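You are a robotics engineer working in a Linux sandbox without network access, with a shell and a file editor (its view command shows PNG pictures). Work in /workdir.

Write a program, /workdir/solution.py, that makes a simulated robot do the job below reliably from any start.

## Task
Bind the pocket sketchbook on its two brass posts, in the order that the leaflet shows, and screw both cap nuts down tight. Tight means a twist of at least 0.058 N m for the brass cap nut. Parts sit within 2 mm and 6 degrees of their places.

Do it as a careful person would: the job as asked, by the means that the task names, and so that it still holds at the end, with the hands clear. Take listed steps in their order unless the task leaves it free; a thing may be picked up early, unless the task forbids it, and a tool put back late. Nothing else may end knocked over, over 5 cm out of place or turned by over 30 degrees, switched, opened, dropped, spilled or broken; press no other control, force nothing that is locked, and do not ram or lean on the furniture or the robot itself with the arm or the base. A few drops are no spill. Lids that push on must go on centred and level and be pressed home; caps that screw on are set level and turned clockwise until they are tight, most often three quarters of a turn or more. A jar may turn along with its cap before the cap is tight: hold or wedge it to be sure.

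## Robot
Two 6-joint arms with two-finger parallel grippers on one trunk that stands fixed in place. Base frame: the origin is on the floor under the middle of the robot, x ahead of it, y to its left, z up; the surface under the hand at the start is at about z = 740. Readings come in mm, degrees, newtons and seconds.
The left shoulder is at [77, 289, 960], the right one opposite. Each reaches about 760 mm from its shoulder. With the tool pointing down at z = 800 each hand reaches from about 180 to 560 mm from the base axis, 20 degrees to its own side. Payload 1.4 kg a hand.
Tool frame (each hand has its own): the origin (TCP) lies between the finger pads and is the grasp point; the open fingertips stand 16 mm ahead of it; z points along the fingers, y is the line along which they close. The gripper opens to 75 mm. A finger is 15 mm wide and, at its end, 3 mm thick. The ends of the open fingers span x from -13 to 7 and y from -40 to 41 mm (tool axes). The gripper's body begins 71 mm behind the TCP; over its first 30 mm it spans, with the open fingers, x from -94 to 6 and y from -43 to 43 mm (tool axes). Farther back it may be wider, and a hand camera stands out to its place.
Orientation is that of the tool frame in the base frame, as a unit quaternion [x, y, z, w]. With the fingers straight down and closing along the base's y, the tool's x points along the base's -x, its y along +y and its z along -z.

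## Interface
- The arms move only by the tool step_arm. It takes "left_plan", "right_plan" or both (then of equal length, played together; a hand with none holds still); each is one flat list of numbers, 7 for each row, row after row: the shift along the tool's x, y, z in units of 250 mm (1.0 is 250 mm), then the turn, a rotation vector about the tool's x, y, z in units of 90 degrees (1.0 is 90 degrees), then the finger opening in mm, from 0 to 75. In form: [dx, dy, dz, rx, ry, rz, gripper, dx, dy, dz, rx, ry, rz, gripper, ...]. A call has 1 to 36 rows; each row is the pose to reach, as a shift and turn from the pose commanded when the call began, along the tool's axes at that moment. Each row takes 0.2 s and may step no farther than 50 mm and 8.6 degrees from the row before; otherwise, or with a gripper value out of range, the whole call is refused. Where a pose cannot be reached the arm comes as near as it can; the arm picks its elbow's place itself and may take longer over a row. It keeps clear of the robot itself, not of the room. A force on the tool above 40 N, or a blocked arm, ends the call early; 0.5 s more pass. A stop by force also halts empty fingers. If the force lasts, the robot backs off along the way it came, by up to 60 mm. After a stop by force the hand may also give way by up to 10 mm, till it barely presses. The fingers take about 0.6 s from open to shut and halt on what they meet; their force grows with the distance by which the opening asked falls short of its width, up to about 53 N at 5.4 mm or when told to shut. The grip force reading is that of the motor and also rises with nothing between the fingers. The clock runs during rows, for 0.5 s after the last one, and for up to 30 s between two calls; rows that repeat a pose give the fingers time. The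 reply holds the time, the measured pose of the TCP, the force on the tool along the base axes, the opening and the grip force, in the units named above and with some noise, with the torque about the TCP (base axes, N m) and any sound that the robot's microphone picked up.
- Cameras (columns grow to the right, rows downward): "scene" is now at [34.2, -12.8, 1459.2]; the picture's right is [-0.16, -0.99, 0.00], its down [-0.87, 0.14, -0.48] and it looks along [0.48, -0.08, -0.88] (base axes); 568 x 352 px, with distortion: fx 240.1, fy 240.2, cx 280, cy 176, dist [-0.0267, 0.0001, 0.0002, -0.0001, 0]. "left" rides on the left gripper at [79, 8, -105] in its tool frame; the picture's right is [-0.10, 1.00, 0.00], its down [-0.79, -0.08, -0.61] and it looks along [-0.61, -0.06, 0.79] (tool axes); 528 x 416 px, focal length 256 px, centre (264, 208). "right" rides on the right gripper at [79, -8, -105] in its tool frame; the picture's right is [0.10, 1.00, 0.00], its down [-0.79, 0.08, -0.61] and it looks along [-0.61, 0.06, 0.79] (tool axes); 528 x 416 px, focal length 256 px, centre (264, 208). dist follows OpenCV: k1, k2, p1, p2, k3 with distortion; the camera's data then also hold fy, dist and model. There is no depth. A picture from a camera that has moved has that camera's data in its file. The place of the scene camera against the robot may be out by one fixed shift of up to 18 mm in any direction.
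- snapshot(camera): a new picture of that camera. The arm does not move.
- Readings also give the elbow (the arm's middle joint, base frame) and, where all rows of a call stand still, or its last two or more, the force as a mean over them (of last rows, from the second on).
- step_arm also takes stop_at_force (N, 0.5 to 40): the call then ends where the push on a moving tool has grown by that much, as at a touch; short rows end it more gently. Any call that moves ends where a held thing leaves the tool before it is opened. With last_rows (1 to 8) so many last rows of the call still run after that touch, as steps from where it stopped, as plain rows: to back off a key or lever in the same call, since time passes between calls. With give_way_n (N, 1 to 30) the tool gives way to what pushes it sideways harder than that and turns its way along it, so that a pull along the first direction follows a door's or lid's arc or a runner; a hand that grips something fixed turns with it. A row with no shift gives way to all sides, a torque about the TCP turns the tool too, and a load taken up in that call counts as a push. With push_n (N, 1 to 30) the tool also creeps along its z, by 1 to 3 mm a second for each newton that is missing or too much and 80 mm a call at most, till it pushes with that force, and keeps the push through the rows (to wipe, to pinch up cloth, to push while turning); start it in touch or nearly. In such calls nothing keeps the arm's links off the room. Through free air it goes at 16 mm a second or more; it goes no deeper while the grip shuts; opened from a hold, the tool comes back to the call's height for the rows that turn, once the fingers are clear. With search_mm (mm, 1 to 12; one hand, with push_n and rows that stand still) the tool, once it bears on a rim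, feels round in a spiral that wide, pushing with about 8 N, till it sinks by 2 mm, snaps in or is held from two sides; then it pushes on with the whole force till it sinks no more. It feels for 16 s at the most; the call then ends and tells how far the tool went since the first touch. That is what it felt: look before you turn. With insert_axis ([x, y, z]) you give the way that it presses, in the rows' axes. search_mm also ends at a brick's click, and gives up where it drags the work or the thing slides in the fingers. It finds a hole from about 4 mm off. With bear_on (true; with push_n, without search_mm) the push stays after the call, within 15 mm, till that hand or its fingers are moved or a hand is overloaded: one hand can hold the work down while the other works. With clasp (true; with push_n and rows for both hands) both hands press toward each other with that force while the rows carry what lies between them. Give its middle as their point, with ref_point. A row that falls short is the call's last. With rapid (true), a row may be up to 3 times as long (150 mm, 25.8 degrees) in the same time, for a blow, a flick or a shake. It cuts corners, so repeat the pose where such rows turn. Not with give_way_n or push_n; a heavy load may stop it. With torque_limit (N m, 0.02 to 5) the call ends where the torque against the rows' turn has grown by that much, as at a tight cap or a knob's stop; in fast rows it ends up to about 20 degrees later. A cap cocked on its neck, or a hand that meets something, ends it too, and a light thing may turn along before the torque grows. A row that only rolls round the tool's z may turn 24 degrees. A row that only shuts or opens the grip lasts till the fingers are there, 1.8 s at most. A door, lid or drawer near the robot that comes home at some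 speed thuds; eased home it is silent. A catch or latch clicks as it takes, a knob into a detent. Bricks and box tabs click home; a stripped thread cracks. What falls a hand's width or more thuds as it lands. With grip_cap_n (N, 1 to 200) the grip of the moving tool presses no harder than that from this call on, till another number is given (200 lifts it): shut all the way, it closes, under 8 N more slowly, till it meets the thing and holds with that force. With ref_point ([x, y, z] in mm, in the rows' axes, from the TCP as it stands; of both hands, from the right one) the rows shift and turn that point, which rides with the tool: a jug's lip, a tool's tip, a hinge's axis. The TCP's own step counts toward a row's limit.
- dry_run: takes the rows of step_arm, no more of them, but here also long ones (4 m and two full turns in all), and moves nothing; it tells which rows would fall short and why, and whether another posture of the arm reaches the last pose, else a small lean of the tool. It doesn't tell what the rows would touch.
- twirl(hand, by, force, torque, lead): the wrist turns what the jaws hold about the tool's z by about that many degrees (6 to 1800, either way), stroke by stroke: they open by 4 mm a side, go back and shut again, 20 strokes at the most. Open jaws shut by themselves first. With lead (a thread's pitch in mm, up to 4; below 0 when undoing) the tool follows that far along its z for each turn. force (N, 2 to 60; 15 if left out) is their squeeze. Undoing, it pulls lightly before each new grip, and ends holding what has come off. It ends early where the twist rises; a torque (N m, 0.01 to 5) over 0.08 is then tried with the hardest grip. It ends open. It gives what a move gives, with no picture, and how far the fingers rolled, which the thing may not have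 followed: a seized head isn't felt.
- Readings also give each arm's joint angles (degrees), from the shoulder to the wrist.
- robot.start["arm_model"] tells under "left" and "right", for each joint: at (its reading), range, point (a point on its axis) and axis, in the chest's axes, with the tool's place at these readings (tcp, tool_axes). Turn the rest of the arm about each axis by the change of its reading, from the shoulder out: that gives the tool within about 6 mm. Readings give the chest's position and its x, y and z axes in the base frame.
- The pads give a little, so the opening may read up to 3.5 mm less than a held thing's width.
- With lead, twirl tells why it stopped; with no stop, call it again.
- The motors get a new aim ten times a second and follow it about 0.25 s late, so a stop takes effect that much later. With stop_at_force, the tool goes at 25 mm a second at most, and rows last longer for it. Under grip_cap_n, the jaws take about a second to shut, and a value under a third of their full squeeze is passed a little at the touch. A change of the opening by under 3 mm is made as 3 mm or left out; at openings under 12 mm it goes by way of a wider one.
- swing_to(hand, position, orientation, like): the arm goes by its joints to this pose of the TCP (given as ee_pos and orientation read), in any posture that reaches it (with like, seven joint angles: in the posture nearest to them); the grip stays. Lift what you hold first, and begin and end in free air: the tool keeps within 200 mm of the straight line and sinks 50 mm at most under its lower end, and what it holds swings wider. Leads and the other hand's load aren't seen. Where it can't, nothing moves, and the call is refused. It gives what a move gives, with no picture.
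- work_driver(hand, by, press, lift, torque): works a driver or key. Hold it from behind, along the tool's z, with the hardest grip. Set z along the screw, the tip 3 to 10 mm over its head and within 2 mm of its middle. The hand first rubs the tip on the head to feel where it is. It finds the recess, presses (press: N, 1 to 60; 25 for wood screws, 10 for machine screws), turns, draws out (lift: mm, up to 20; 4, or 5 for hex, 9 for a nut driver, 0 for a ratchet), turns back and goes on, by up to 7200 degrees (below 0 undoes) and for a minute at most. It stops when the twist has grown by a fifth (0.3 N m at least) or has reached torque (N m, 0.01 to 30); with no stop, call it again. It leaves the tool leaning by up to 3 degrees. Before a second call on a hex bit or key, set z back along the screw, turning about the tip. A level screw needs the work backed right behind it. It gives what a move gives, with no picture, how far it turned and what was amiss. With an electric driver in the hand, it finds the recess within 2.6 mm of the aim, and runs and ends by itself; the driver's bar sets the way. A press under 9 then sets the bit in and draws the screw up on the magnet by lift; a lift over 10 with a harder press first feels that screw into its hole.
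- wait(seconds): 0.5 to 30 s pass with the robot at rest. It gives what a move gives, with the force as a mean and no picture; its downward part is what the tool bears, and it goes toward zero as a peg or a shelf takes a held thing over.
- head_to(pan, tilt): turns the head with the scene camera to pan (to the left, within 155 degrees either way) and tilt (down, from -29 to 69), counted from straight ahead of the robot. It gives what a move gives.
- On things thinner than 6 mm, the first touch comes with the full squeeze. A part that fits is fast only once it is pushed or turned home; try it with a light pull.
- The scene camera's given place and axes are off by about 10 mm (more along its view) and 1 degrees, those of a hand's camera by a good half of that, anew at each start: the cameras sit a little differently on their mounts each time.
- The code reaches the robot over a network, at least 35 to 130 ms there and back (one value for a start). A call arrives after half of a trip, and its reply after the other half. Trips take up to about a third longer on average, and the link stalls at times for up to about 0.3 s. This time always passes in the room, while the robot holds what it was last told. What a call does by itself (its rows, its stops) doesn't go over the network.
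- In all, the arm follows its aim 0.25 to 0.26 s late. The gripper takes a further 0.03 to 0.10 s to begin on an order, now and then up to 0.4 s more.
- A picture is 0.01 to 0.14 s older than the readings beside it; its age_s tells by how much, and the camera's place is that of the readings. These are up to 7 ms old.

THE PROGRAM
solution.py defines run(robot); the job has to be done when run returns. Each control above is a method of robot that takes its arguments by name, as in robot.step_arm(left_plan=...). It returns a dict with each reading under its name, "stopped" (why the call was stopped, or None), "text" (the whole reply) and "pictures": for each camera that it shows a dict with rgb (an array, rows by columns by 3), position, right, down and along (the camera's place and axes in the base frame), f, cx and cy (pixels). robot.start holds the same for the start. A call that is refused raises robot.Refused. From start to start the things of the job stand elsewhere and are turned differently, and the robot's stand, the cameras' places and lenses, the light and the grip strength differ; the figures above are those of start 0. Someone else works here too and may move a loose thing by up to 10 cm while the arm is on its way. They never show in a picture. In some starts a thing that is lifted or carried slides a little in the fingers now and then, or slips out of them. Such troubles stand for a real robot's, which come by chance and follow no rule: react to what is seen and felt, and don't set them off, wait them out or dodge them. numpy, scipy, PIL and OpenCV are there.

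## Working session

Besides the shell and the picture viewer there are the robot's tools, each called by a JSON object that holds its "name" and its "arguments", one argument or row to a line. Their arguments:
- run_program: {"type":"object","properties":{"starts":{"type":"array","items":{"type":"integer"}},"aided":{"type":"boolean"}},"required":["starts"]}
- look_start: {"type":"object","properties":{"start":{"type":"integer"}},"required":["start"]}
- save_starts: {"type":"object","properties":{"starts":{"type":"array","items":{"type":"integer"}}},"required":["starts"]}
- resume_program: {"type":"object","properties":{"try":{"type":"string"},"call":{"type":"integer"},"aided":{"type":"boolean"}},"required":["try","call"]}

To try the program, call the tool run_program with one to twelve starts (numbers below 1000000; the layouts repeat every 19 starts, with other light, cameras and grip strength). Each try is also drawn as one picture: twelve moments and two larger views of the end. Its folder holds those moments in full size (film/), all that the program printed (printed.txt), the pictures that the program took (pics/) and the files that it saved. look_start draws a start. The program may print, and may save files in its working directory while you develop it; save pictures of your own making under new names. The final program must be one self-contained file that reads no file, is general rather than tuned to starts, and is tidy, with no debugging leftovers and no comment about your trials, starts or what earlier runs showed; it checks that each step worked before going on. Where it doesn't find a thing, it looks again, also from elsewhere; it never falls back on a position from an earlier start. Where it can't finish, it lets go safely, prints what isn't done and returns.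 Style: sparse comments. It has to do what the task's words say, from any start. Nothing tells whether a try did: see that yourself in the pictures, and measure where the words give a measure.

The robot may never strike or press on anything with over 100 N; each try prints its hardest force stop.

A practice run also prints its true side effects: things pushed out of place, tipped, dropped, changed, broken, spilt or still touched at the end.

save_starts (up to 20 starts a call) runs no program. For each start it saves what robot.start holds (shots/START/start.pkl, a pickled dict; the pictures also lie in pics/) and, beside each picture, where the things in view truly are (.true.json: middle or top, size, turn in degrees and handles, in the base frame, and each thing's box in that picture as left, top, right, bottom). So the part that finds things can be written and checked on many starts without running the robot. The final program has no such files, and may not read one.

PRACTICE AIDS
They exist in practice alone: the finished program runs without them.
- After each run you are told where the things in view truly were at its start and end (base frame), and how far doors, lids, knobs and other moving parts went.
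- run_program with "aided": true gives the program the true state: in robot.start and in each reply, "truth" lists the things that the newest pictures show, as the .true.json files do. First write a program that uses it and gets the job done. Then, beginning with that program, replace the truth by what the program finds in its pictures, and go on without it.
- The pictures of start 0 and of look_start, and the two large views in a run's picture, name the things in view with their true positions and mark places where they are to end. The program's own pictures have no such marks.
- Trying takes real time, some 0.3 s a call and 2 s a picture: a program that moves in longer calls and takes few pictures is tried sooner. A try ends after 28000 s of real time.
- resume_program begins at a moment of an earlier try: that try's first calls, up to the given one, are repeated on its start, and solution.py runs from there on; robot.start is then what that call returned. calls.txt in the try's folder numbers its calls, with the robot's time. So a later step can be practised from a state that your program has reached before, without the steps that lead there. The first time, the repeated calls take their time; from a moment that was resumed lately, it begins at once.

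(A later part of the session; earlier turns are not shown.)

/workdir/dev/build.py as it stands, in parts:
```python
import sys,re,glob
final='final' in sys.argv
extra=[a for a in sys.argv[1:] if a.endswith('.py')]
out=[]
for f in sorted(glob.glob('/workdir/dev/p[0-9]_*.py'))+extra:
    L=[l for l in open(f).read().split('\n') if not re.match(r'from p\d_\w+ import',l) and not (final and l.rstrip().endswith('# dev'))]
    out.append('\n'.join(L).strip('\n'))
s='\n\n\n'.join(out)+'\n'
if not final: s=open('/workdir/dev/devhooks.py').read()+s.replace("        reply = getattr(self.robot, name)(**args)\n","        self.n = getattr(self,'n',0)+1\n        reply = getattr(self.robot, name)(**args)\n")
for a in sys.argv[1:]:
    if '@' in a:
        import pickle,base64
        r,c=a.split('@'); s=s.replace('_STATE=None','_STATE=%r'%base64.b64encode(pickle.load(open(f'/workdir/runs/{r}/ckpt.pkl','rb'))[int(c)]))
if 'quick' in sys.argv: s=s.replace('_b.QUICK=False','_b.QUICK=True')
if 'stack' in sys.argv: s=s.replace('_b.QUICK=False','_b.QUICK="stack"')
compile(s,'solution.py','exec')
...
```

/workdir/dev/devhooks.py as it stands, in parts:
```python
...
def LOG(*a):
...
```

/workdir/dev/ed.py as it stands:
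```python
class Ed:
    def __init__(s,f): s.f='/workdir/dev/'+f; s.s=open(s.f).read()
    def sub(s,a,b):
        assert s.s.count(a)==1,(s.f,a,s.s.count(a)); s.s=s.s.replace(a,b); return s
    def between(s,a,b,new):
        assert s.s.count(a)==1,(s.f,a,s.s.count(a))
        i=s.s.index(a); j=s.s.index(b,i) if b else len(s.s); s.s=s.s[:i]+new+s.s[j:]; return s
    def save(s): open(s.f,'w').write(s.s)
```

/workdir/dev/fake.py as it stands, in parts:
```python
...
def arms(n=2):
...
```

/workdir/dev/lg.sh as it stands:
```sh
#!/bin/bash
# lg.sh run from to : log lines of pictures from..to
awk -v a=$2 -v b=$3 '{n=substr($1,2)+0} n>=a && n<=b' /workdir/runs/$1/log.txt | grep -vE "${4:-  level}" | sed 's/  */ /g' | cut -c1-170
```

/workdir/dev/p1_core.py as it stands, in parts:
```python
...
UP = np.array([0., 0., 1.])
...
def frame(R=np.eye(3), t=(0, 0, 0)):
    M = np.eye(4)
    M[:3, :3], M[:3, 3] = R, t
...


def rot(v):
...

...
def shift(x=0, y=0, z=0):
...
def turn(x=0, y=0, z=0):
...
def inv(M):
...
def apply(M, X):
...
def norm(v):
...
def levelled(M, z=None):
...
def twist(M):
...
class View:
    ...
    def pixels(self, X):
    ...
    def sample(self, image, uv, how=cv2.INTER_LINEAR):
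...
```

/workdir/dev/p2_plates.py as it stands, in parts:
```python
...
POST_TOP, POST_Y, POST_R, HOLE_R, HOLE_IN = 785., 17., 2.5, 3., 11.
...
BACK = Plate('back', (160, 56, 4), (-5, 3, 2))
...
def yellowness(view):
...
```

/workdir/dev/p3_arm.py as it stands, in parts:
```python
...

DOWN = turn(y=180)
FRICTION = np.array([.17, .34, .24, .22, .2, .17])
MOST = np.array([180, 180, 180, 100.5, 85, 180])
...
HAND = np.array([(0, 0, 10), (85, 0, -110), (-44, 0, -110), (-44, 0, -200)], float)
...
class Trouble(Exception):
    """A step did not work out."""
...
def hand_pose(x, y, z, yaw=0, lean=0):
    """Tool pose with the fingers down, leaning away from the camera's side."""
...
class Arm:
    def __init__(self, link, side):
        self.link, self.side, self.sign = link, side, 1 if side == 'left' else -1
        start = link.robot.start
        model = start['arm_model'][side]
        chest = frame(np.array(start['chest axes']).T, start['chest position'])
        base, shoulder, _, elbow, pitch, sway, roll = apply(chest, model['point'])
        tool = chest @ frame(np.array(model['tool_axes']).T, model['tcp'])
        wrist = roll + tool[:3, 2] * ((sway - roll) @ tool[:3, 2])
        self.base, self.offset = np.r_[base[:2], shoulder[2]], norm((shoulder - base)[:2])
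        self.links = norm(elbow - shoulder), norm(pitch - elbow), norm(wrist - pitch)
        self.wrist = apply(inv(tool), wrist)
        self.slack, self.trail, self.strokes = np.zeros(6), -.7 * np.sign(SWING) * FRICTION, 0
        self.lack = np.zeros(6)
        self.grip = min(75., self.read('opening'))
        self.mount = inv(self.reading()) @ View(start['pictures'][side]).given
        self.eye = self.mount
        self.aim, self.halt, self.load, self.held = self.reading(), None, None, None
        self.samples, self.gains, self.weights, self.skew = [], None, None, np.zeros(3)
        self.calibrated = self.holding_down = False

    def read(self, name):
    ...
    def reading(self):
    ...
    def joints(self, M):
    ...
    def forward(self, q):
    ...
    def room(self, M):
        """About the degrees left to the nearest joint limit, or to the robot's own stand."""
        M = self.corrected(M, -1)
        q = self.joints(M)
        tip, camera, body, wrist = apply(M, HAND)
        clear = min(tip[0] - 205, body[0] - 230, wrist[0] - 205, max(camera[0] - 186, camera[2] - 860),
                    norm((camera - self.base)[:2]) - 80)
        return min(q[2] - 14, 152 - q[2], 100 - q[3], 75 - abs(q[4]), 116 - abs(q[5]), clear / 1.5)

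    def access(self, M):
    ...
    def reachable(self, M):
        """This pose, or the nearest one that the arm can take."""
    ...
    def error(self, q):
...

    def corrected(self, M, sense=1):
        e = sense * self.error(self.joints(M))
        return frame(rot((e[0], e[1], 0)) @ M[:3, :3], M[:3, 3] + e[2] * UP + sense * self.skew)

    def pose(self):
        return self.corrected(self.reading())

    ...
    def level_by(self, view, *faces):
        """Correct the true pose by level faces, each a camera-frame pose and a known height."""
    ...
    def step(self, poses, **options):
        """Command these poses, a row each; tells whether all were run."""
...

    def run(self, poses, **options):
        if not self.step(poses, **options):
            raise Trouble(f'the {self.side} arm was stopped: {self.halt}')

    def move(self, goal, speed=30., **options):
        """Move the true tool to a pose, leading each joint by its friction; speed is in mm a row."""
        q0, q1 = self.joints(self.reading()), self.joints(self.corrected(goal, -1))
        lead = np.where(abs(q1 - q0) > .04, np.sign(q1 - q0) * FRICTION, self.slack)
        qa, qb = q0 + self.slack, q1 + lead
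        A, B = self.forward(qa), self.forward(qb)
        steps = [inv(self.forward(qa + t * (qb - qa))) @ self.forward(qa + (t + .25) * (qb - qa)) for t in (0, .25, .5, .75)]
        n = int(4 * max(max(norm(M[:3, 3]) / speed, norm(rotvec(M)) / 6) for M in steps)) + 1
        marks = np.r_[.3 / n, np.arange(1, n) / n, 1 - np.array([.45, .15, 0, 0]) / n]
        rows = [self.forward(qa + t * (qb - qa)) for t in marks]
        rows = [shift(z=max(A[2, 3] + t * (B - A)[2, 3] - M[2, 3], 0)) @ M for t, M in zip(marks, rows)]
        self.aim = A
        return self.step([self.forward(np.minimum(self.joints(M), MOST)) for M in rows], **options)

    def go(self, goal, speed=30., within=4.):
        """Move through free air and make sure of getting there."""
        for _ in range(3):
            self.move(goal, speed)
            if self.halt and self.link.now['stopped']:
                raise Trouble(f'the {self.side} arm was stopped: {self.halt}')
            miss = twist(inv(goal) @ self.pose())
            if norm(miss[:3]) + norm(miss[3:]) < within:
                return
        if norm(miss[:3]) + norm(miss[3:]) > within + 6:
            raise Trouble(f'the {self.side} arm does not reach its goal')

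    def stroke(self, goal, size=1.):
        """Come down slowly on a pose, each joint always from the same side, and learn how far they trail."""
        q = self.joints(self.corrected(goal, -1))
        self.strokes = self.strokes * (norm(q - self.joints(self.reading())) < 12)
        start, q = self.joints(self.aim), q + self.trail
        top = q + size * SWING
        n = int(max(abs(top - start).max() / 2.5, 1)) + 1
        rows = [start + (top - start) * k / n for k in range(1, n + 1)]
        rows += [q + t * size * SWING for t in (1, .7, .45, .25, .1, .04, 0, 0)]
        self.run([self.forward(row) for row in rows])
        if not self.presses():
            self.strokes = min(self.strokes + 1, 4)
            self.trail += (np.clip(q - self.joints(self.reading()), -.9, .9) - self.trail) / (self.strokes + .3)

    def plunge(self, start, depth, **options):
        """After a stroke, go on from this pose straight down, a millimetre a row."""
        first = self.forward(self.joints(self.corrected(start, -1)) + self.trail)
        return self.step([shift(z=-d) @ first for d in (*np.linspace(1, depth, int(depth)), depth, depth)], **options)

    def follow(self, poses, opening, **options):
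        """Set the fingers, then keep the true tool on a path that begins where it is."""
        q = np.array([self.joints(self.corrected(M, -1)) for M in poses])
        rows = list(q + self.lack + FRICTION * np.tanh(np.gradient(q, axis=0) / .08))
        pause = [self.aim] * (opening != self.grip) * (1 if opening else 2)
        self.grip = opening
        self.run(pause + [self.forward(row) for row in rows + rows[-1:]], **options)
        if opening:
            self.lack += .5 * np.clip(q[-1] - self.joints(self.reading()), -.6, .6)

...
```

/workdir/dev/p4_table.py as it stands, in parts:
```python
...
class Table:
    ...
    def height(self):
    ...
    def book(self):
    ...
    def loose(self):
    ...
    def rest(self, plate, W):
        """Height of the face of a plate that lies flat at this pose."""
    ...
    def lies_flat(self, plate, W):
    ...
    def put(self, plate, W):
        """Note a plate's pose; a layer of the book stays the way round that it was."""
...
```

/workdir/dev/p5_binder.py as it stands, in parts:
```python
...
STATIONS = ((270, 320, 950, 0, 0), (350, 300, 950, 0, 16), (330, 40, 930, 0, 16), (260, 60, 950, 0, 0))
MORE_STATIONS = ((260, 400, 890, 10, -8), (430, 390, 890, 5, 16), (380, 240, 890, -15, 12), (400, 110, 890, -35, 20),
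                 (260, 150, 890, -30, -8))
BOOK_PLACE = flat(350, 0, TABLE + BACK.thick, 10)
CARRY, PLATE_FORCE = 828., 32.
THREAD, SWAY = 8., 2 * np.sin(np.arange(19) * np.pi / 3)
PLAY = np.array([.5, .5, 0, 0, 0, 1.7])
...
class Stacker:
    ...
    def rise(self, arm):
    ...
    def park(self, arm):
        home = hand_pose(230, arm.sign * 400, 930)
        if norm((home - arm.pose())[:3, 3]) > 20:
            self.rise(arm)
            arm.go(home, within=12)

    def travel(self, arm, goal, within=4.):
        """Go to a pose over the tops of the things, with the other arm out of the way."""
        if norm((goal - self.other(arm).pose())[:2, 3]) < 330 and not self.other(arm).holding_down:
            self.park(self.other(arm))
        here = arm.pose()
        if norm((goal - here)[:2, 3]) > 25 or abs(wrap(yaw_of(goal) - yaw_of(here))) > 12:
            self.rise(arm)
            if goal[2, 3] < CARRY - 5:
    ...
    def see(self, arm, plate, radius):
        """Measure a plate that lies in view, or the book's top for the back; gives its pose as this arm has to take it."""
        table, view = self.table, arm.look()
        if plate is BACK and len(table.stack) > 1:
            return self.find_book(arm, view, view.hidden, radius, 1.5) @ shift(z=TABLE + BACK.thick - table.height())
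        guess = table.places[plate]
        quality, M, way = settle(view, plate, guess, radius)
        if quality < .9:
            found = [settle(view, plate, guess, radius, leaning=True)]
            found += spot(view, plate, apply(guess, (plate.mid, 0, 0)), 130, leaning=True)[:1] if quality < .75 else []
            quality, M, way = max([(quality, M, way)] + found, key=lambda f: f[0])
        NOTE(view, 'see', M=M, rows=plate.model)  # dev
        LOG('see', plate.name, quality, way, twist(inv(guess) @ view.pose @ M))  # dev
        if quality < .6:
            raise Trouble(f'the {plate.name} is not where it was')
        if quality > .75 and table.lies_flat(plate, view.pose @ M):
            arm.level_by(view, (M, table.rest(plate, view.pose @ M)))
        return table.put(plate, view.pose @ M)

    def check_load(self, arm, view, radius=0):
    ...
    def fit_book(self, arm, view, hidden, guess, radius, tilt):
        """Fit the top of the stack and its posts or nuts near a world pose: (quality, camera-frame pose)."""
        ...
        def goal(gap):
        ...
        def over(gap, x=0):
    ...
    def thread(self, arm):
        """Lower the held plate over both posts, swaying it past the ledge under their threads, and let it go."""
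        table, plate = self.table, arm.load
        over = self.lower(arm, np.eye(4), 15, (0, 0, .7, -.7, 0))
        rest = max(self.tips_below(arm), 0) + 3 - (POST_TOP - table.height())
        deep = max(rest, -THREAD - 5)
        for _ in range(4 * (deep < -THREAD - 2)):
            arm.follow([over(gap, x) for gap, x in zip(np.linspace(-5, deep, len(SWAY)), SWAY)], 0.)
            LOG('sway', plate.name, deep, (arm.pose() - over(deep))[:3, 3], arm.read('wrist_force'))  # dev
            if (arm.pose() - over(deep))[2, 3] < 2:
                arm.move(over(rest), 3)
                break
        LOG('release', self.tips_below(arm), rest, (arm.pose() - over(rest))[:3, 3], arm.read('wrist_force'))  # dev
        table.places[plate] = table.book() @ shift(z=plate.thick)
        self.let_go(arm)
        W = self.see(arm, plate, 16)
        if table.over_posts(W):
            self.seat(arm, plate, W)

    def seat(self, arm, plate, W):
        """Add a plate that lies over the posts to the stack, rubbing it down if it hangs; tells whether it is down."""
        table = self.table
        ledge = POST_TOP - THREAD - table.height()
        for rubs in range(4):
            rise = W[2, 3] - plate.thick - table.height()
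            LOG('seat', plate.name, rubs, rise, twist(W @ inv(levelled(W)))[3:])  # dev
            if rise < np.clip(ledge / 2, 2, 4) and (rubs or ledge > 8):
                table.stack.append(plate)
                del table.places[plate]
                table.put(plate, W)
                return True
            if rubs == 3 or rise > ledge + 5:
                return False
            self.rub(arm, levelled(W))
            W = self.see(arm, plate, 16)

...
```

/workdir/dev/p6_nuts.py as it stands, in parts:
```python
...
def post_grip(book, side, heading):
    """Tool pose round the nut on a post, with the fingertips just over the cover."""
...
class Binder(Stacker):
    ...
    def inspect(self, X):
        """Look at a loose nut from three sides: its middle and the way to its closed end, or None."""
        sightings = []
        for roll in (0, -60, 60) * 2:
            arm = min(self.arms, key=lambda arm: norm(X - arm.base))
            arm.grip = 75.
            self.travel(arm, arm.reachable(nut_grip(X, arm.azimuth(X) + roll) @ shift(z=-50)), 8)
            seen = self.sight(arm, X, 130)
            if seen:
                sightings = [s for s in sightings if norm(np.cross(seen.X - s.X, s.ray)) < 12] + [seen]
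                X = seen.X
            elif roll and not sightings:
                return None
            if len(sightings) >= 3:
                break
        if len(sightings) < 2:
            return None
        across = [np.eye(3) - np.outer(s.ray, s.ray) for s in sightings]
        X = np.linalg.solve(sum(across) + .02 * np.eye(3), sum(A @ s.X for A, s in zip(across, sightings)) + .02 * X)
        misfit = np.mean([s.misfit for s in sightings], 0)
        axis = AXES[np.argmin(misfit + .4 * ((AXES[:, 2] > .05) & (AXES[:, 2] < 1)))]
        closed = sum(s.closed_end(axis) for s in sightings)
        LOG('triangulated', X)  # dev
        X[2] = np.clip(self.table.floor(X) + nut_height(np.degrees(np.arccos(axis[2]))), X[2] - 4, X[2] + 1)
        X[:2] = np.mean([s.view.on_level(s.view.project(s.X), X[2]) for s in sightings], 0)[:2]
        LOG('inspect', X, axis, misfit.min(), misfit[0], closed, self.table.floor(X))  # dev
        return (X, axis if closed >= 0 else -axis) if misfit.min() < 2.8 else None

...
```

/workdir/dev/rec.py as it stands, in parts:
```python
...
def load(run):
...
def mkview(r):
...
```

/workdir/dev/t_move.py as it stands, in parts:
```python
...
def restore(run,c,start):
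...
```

```bash
cd /workdir/dev; grep -h " pull " ../runs/034_start*/log.txt | sed 's/  */ /g' | cut -c1-100; cat > /tmp/e1.py <<'E'
import sys; sys.path.insert(0,'/workdir/dev')
from ed import Ed
e=Ed('p3_arm.py')
e.between('    def corrected(self, M, sense=1):','    def pose(self):','''    def corrected(self, M):
        e = self.error(self.joints(M))
        return frame(rot((e[0], e[1], 0)) @ M[:3, :3], M[:3, 3] + e[2] * UP + self.skew)

    def needed(self, M, rounds=3):
        """The joint readings at which the true tool has this pose."""
        q = self.joints(shift(*-self.skew) @ M)
        for _ in range(rounds):
            e = -self.error(q)
            q = self.joints(frame(rot((e[0], e[1], 0)) @ M[:3, :3], M[:3, 3] + e[2] * UP - self.skew))
        return q

''')
e.sub('''        M = self.corrected(M, -1)
        q = self.joints(M)
        tip, camera, body, wrist = apply(M, HAND)
''','''        q = self.needed(M, 1)
        tip, camera, body, wrist = apply(self.forward(q), HAND)
''')
e.sub('''        return min(q[2] - 14, 152 - q[2], 100 - q[3], 75 - abs(q[4]), 116 - abs(q[5]), clear / 1.5)
''','''        return min(q[2] - 14, 152 - q[2], 100 - q[3], 75 - abs(q[4]), 116 - abs(q[5]), clear / 1.5,
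                   *(norm(q - other) - 12 for other in self.refused))
''')
e.sub("self.joints(self.reading()), self.joints(self.corrected(goal, -1))","self.joints(self.reading()), self.needed(goal)")
e.sub("        q = self.joints(self.corrected(goal, -1))\n","        q = self.needed(goal)\n")
e.sub("self.forward(self.joints(self.corrected(start, -1)) + self.trail)","self.forward(self.needed(start) + self.trail)")
e.sub("[self.joints(self.corrected(M, -1)) for M in poses]","[self.needed(M) for M in poses]")
e.sub("        self.calibrated = self.holding_down = False\n","        self.refused = []\n        self.calibrated = self.holding_down = False\n")
e.sub('''within + 6:
            raise''','''within + 6:
            self.refused.append(self.needed(goal))
            raise''')
e.save()
e=Ed('p5_binder.py')
e.sub('''            self.rise(arm)
            if goal[2, 3] < CARRY - 5:
                arm.go(arm.reachable(shift(z=CARRY - goal[2, 3]) @ goal), within=10)
        arm.go(goal, within=within)
''','''            self.rise(arm)
            above = arm.reachable(shift(z=CARRY - goal[2, 3]) @ goal) if goal[2, 3] < CARRY - 5 else goal
            if not arm.move(above):
                arm.check_free()
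                for M in (arm.pose(), above):
                    arm.move(arm.reachable(CLEAR_OF_BODY @ M))
                    arm.check_free()
                arm.go(above, within=10)
        arm.go(goal, within=within)
''')
e.sub("CARRY, PLATE_FORCE = 828., 32.\n","CARRY, CLEAR_OF_BODY, PLATE_FORCE = 828., shift(50, 0, 20), 32.\n")
e.sub('''        if quality > .75 and table.lies_flat(plate, view.pose @ M):
            arm.level_by(view, (M, table.rest(plate, view.pose @ M)))
        return table.put(plate, view.pose @ M)
''','''        if plate in table.loose()[:1]:
            M = self.find_posts(arm, view, plate, M)
        if quality > .75 and table.lies_flat(plate, view.pose @ M):
            arm.level_by(view, (M, table.rest(plate, view.pose @ M)))
        return table.put(plate, view.pose @ M)

    def find_posts(self, arm, view, plate, M):
        """If the posts stand through the plate at this camera-frame pose, note the book there and refine the pose."""
        table = self.table
        if norm((view.pose @ M - table.book())[:2, 3]) > 150:
            return M
        table.stack.append(plate)
        quality, N = self.fit_book(arm, view, view.hidden, levelled(view.pose @ M, table.height()), 14, 1.5)
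        tips = apply(N, [(0, side * POST_Y, POST_TOP - table.height() - 2) for side in (1, -1)])
        table.stack.pop()
        LOG('posts?', quality, view.sample(yellowness(view), view.pixels(tips)))  # dev
        if quality < .85 or view.sample(yellowness(view), view.pixels(tips)).min() < .9:
            return M
        table.put(BACK, view.pose @ N)
        return N
''')
e.sub("                arm.move(over(rest), 3)\n","                arm.move(over(min(rest + 3, deep)), 3)\n")
e.save()
e=Ed('p3_arm.py')
e.sub('''    def run(self, poses, **options):
        if not self.step(poses, **options):
            raise Trouble(f'the {self.side} arm was stopped: {self.halt}')
''','''    def run(self, poses, **options):
        if not self.step(poses, **options):
            raise Trouble(f'the {self.side} arm was stopped: {self.halt}')

    def check_free(self):
        if self.halt and self.link.now['stopped']:
            raise Trouble(f'the {self.side} arm was stopped: {self.halt}')
''')
e.sub('''            self.move(goal, speed)
            if self.halt and self.link.now['stopped']:
                raise Trouble(f'the {self.side} arm was stopped: {self.halt}')
''','''            self.move(goal, speed)
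            self.check_free()
''')
e.save()
E
python3 /tmp/e1.py; grep -n "def travel" -A18 p5_binder.py
```

```text
p104 c318 pull [-0.4 2.45] [-0.6 0.6 1.61] [0.5, -1.0, -2.5]
p121 c367 pull [-0.25 0.18] [-0.1 -0.5 1.58] [0.7, 0.4, -1.3]
p99 c298 pull [0.02 0.06] [-0.5 0. 0.82] [0.0, 0.8, -2.7]
p119 c357 pull [0.06 0.05] [-0.5 -0.9 1.71] [-0.9, -0.5, -2.1]
p127 c366 pull [-0.01 0.02] [-2.1 0.3 2.02] [-0.5, -0.9, -2.5]
p115 c352 pull [ 0.03 -0.04] [0.1 0.6 1.54] [-1.0, 1.0, -2.6]
p132 c405 pull [0.43 0.08] [0.2 0. 0.22] [-0.3, 0.5, -1.7]
p91 c270 pull [ 0.03 -0.08] [-0.2 -0.8 1.61] [0.2, -1.3, -3.0]
p107 c317 pull [-0.51 2.23] [-0.4 -0.4 2.16] [2.0, -1.7, -1.8]
p98 c297 pull [0.45 0.17] [-0.1 -0.2 1.67] [2.2, -1.6, -2.6]
p116 c349 pull [-0.82 -0.43] [-0.1 -0.8 2.26] [-1.0, -0.8, -1.1]
p187 c525 pull [0.13 0. ] [-1.9 0. 2.42] [1.2, -0.4, -2.7]
p204 c575 pull [-0.06 0.15] [0.3 0.9 1.1] [-0.1, -0.3, -2.8]
p133 c389 pull [-0.12 2.38] [-0.5 0.3 1.69] [-0.9, 1.2, -1.5]
p158 c471 pull [-0.05 -0.02] [-1. -0.7 1.48] [-0.4, 1.9, -1.5]
p96 c283 pull [ 0.18 -0.2 ] [-1.2 -0.6 3.07] [-1.5, 1.4, -1.4]
p117 c342 pull [-0.08 -0.04] [-0.7 -1.2 1.59] [-1.1, -1.0, -3.0]
p126 c364 pull [-0.01 -0.04] [0. 0. 1.45] [-0.2, 0.1, -1.2]
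p148 c425 pull [ 0.05 -0.04] [-0.5 -0.4 1.87] [-1.7, -1.4, -1.7]
p116 c326 pull [ 0.35 -0.23] [-0.3 0.7 1.95] [2.4, -1.7, -1.5]
p134 c377 pull [-0.9 0.52] [ 0. -0.6 1.56] [-0.5, -0.3, -0.3]
47:    def travel(self, arm, goal, within=4.):
48-        """Go to a pose over the tops of the things, with the other arm out of the way."""
49-        if norm((goal - self.other(arm).pose())[:2, 3]) < 330 and not self.other(arm).holding_down:
50-            self.park(self.other(arm))
51-        here = arm.pose()
52-        if norm((goal - here)[:2, 3]) > 25 or abs(wrap(yaw_of(goal) - yaw_of(here))) > 12:
53-            self.rise(arm)
54-            above = arm.reachable(shift(z=CARRY - goal[2, 3]) @ goal) if goal[2, 3] < CARRY - 5 else goal
55-            if not arm.move(above):
56-                arm.check_free()
57-                for M in (arm.pose(), above):
58-                    arm.move(arm.reachable(CLEAR_OF_BODY @ M))
59-                    arm.check_free()
60-                arm.go(above, within=10)
61-        arm.go(goal, within=within)
62-
63-    def survey(self):
64-        """Look the table over from above till every part is found, or at least the one needed next."""
65-        table = self.table
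```

```bash
cd /workdir/dev; cat > /tmp/e2.py <<'E'
import sys; sys.path.insert(0,'/workdir/dev')
from ed import Ed
e=Ed('p5_binder.py')
e.between("            above = arm.reachable(shift(z=CARRY","        arm.go(goal, within=within)",'''            if goal[2, 3] < CARRY - 5:
                arm.go(arm.reachable(shift(z=CARRY - goal[2, 3]) @ goal), within=10)
''')
e.sub("CARRY, CLEAR_OF_BODY, PLATE_FORCE = 828., shift(50, 0, 20), 32.\n","PLATE_FORCE = 32.\n")
e.save()
e=Ed('p3_arm.py')
e.between("    def check_free(self):","    def move(","")
e.between("    def go(self","    def stroke(",'''    def go(self, goal, speed=30., within=4.):
        """Move through free air, round the robot's body if that is in the way, and make sure of getting there."""
        way = [goal]
        for _ in range(3):
            for M in way:
                if not self.move(M, speed) and self.link.now['stopped']:
                    raise Trouble(f'the {self.side} arm was stopped: {self.halt}')
            miss = twist(inv(goal) @ self.pose())
            if norm(miss[:3]) + norm(miss[3:]) < within:
                return
            detour = self.halt and min(goal[2, 3], self.pose()[2, 3]) > CARRY - 10
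            way = [self.reachable(shift(50, 0, 20) @ M) for M in (self.pose(), goal) if detour] + [goal]
        if norm(miss[:3]) + norm(miss[3:]) > within + 6:
            self.refused.append(self.needed(goal))
            raise Trouble(f'the {self.side} arm does not reach its goal')

''')
e.sub("DOWN = turn(y=180)\n","DOWN, CARRY = turn(y=180), 828.\n")
e.save()
e=Ed('p6_nuts.py')
e.sub("for roll in (0, -60, 60) * 2:","for roll in (-60, 0, 60, 0, -60):")
e.sub("            elif roll and not sightings:","            elif not roll and not sightings:")
e.save()
E
python3 /tmp/e2.py; cat > /tmp/t3.py <<'E'
import sys; sys.path.insert(0,'/workdir/dev')
from t_move import *
CK=pickle.load(open('/workdir/runs/034_start8/ckpt.pkl','rb'))
job=restore('034_start8',max(CK),8); a=job.arms[0]; a.refused=[]
for h in (150,115,80):
    G=post_grip(job.table.book(),-1,h)
    print([twist(inv(G)@a.corrected(a.forward(a.needed(G,k)))) for k in (1,3)])
print([round(a.room(hand_pose(x,y,z,yaw,lean)),1) for x,y,z,yaw,lean in STATIONS+MORE_STATIONS])
for n,pics in ((13,(25,34,35,36,58,59,81,173)),(5,(24,25,26,71,159,160,170,171)),(9,(70,96)),(12,(28,)),(3,(54,55,56,63,73))):
    run=f'034_start{n}'; R=load(run); log=open(f'/workdir/runs/{run}/log.txt').read().split('\n')
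    CK=pickle.load(open(f'/workdir/runs/{run}/ckpt.pkl','rb'))
    for i in pics:
        l=next(l for l in log if l.startswith(f'p{i} ') and ' see ' in l); c=int(l.split()[1][1:])
        job=restore(run,max(k for k in CK if k<c),n); t=job.table
        v=mkview(R[i]); M=[k['M'] for t_,k in v.notes if t_=='see'][0]; devhooks._P[0]=f'{n} {i}'
        t0=time.time();N=job.find_posts(job.arms[R[i]['side']=='right'],v,t.loose()[0],M); print('   ',N is not M,(v.pose@N)[2,3]-t.height()-t.loose()[0].thick,twist(inv(M)@N),round(time.time()-t0,2))
E
python3 /tmp/t3.py | grep -v " book "
```

```text
[array([ 0.  , -0.  ,  3.19,  0.39, -0.33,  0.02]), array([-0.  , -0.  ,  0.02,  0.  , -0.  ,  0.  ])]
[array([ 0.  ,  0.  ,  3.01, -0.18, -0.18,  0.01]), array([ 0.,  0.,  0., -0., -0.,  0.])]
[array([ 0.  ,  0.  ,  3.23, -0.14, -0.32,  0.02]), array([-0.  , -0.  ,  0.01, -0.  , -0.  ,  0.  ])]
[np.float64(21.8), np.float64(37.9), np.float64(37.3), np.float64(22.5), np.float64(31.0), np.float64(50.2), np.float64(47.8), np.float64(55.5), np.float64(30.4)]
    False 11.342767242666923 [0. 0. 0. 0. 0. 0.] 0.0
13 34 posts? 0.87 [1.57 1.67]
    True 1.1446493214965585 [-0.24  0.11  0.44 -1.2   0.12 -0.04] 0.12
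13 35 posts? 0.85 [1.52 1.63]
    True 3.719957694466075 [ 4.14  0.07  0.41  0.36  1.39 -0.27] 0.12
13 36 posts? 0.84 [1.57 1.62]
    False 2.5723392320147696 [0. 0. 0. 0. 0. 0.] 0.12
13 58 posts? 0.87 [1.44 1.63]
    True 5.964663469778202 [-0.12 -0.08  0.18 -0.09  0.04  0.07] 0.12
13 59 posts? 0.85 [1.66 1.62]
    False 4.731132810218128 [0. 0. 0. 0. 0. 0.] 0.12
13 81 posts? 0.83 [1.54 1.73]
    False -1.8176376304677433 [0. 0. 0. 0. 0. 0.] 0.12
13 173 posts? 0.82 [1.4  1.58]
    False -3.3816712486733422 [0. 0. 0. 0. 0. 0.] 0.11
5 24 posts? 0.9 [1.72 1.67]
    True 1.7096016041516577 [-0.39  0.09  0.56 -1.36  0.12 -0.03] 0.03
5 25 posts? 0.9 [1.49 1.76]
    True 0.9997572164868416 [ 4.21 -0.    0.11  0.51  1.24 -0.08] 0.03
5 26 posts? 0.89 [1.85 1.9 ]
    True 0.4709837677559108 [ 5.34  0.23 -1.17 -3.89  0.3  -0.05] 0.03
5 71 posts? 0.94 [1.45 2.16]
    True -3.8960367383282346 [ 2.73 -0.11  2.47  4.51  1.21 -0.16] 0.03
5 159 posts? 0.83 [1.09 1.04]
    False 10.907599908566226 [0. 0. 0. 0. 0. 0.] 0.11
5 160 posts? 0.94 [1.73 1.74]
    True 0.326013873398324 [ 0.04  0.15  0.   -0.96  0.02 -0.06] 0.03
5 170 posts? 0.94 [1.39 1.38]
    True 2.5024406632995806 [-0.07 -0.01  0.12  0.06  0.02  0.01] 0.03
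5 171 posts? 0.95 [1.85 1.83]
    True -0.5921675270567448 [-0.    0.04  0.01 -0.16 -0.   -0.02] 0.03
9 70 posts? 0.97 [1.52 1.65]
    True 1.10313525807328 [ 5.1   0.19  0.66 -1.41  1.28  0.01] 0.03
9 96 posts? 0.95 [1.64 1.81]
    True -0.10352245896274326 [ 0.    0.04  0.06 -0.25  0.02 -0.01] 0.03
12 28 posts? 0.91 [1.95 1.54]
    True -1.0520585348394889 [ 4.3  -0.3   0.98  1.03  1.46  0.17] 0.03
3 54 posts? 0.31 [0.53 0.72]
    False -24.165299085449305 [0. 0. 0. 0. 0. 0.] 0.09
3 55 posts? 0.42 [0.27 0.25]
    False -24.400057057463755 [0. 0. 0. 0. 0. 0.] 0.11
3 56 posts? 0.34 [0.28 0.24]
    False -24.91689018743773 [0. 0. 0. 0. 0. 0.] 0.1
3 63 posts? 0.99 [2.15 1.67]
    True 0.06524425240911569 [ 0.07  0.02 -0.1   0.03 -0.04 -0.02] 0.02
3 73 posts? 0.94 [1.88 1.66]
    True -0.084284208083659 [ 0.02  0.    0.01  0.13 -0.   -0.01] 0.03
```

```bash
cd /workdir/dev; sed -i 's/if quality < .85 or view.sample(yellowness/if quality < .8 or view.sample(yellowness/; s/np.clip(ledge \/ 2, 2, 4)/np.clip(ledge \/ 2, 2, 7)/' p5_binder.py; python3 /tmp/t3.py | grep -A1 "^5 159\|^13 81\|^13 173"; cd ..; dev/lg.sh 034_start6 159 200 | grep -v "held nut" | cut -c1-140 | head -70
```

```text
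13 81 book 0.83 0.9 0.73 5 [-0.39 -0.29 -0.86  0.71  0.09  0.17]
13 81 posts? 0.83 [1.54 1.73]
    True -0.8558841792525982 [-0.39 -0.28  0.96  0.37  0.29  0.17] 0.13
13 173 book 0.82 0.84 0.79 5 [ 2.72 -0.75 -1.88  0.56  0.37  0.43]
13 173 posts? 0.82 [1.4  1.58]
    True -1.8849345939734121 [ 2.74 -0.78  1.42  2.02  1.47  0.44] 0.12
--
5 159 book 0.83 0.89 0.59 5 [ 1.05  0.34  8.7   0.2   2.46 -0.22]
5 159 posts? 0.83 [1.09 1.04]
    True 8.701630146370917 [ 1.17  0.33 -2.15 -0.2  -0.61 -0.22] 0.12
p159 c477 book 0.96 0.99 0.91 1 [-2.37 0.72 0.89 -0.64 0.39 -0.46]
p159 c477 CKPT 477 t 914.9 01:47:17
p159 c477 relocate back 0.47 right 70.0 [ 0. -6. 0.] to [370. -39. 744.] 90.0
p160 c479 book 0.94 0.97 0.86 1 [ 0.95 0.28 -0.32 -1.12 0.26 0.08]
p161 c481 book 0.9 1.0 0.68 1 [-1.09 0.05 -0.32 -0.28 0.15 0.15]
p161 c481 down [ 0.08 -1.13 -1.77 -0.15 -0. 0.01] [5.6, 3.9, 2.8]
p161 c481 width 55.1 30.0
p162 c494 book 0.89 0.98 0.69 1 [-0.43 -1.13 -0.74 -0.9 -0.57 0.72]
p162 c494 CKPT 494 t 963.1 01:48:29
p163 c498 book 0.97 1.0 0.91 1 [ 8.43 -2.78 -3.39 0.32 -0.32 0.8 ]
p164 c500 book 0.93 0.93 0.93 1 [ 2.94 -0.04 -1.61 0.59 0.5 0.04]
p164 c500 clamp 55.1 [ 1.9 0.27 -2.87 -0.07 0.25 -0.74] [-1.4, 1.1, 5.0]
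p165 c506 book 0.95 0.98 0.88 1 [-8.57 2.73 0.69 -0.13 0.14 -1.58]
p166 c509 book 0.93 0.91 0.97 1 [-0.62 -0.07 -2.51 -1.88 0.52 0.19]
p167 c511 book 0.95 1.0 0.84 1 [-0.59 -0.61 -0.95 -0.1 -0.2 0.17]
p167 c511 post in tool [ 1.8 -0.79 36.11] [370.37 -37.83] 90.3
p168 c513 book 0.87 0.97 0.65 1 [-1.66 -1.53 -0.87 -0.02 -0.19 -0.18]
p168 c513 post in tool [ 1.44 -1.42 14.76] [371.9 -39.52] 90.13
p169 c515 book 0.85 0.93 0.67 1 [ 0.31 -0.25 -0.21 0.07 -0.21 -0.02]
p169 c515 post in tool [ 1.98 -0.11 13.33] [372.18 -39.24] 90.11
p170 c517 book 0.86 0.91 0.75 1 [-0.29 0.32 -0.26 0.09 -0.1 -0.06]
p170 c517 post in tool [-0.58 1.77 9.25] [371.88 -39.52] 90.05
p170 c517 twist [0.02] -0.69 18.2 [0.4, 0.5, 0.3] [-0.56 0.87 -0.8 ]
p170 c517 turns 1 140.0 [371.88 -39.52 778. ] 90.05 [([358.0, -26.0, 788.0], -50.0, 0), ([392.0, -25.0, 788.0], 178.0, 0)]
p171 c520 book 0.9 0.96 0.77 1 [ 0.78 1.17 -0.74 0.03 -0.26 0.47]
p171 c520 post in tool [ 0.92 2.26 12.09] [370.71 -38.78] 90.51
p171 c520 twist [0.01] -0.73 19.2 [1.0, 0.7, 1.7] [-1.27 1.71 -0.38]
p171 c520 turns 1 210.0 [370.71 -38.78 778. ] 90.51 [([358.0, -26.0, 788.0], -118.0, 0), ([392.0, -26.0, 788.0], 178.0, 0)]
p172 c527 book 0.95 0.98 0.88 1 [ 0.4 -2.95 -0.93 -1.22 0.44 -0.32]
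p173 c529 book 0.99 1.0 0.96 1 [ 0.5 1.66 -1.13 -1.1 -0.53 0.42]
p174 c531 book 0.95 0.98 0.89 1 [-0.58 -0.76 -0.43 -0.18 -0.33 -0.11]
p174 c531 post in tool [ 2.42 -0.58 34.76] [371.1 -38.59] 90.48
p175 c533 book 0.94 0.97 0.85 1 [ 0.32 -0.72 -0.9 -0.43 -0.42 0.23]
p175 c533 post in tool [-0.6 -0.4 12.23] [371.71 -38.36] 90.71
p175 c533 twist [0.03] -0.55 17.3 [2.5, 1.9, -1.2] [-0.95 1.25 0.41]
p175 c533 turns -1 140.0 [371.71 -38.36 778. ] 90.71 [([358.0, -26.0, 788.0], -118.0, 0), ([392.0, -26.0, 788.0], 109.0, 0)]
p176 c536 book 0.95 0.99 0.86 1 [-0.39 0.36 -0.19 -0.28 -0.09 0.03]
p176 c536 post in tool [ 0.03 -0.38 11.39] [371.32 -38.74] 90.74
p176 c536 twist [0.04] -0.36 17.5 [2.5, 1.7, 0.1] [-1.53 1.8 -1.16]
p176 c536 turns -1 210.0 [371.32 -38.74 778. ] 90.74 [([358.0, -26.0, 788.0], -118.0, 0), ([392.0, -26.0, 788.0], 39.0, 0)]
```

```bash
cd /workdir; python3 dev/build.py
```

```text
1950 lines
```

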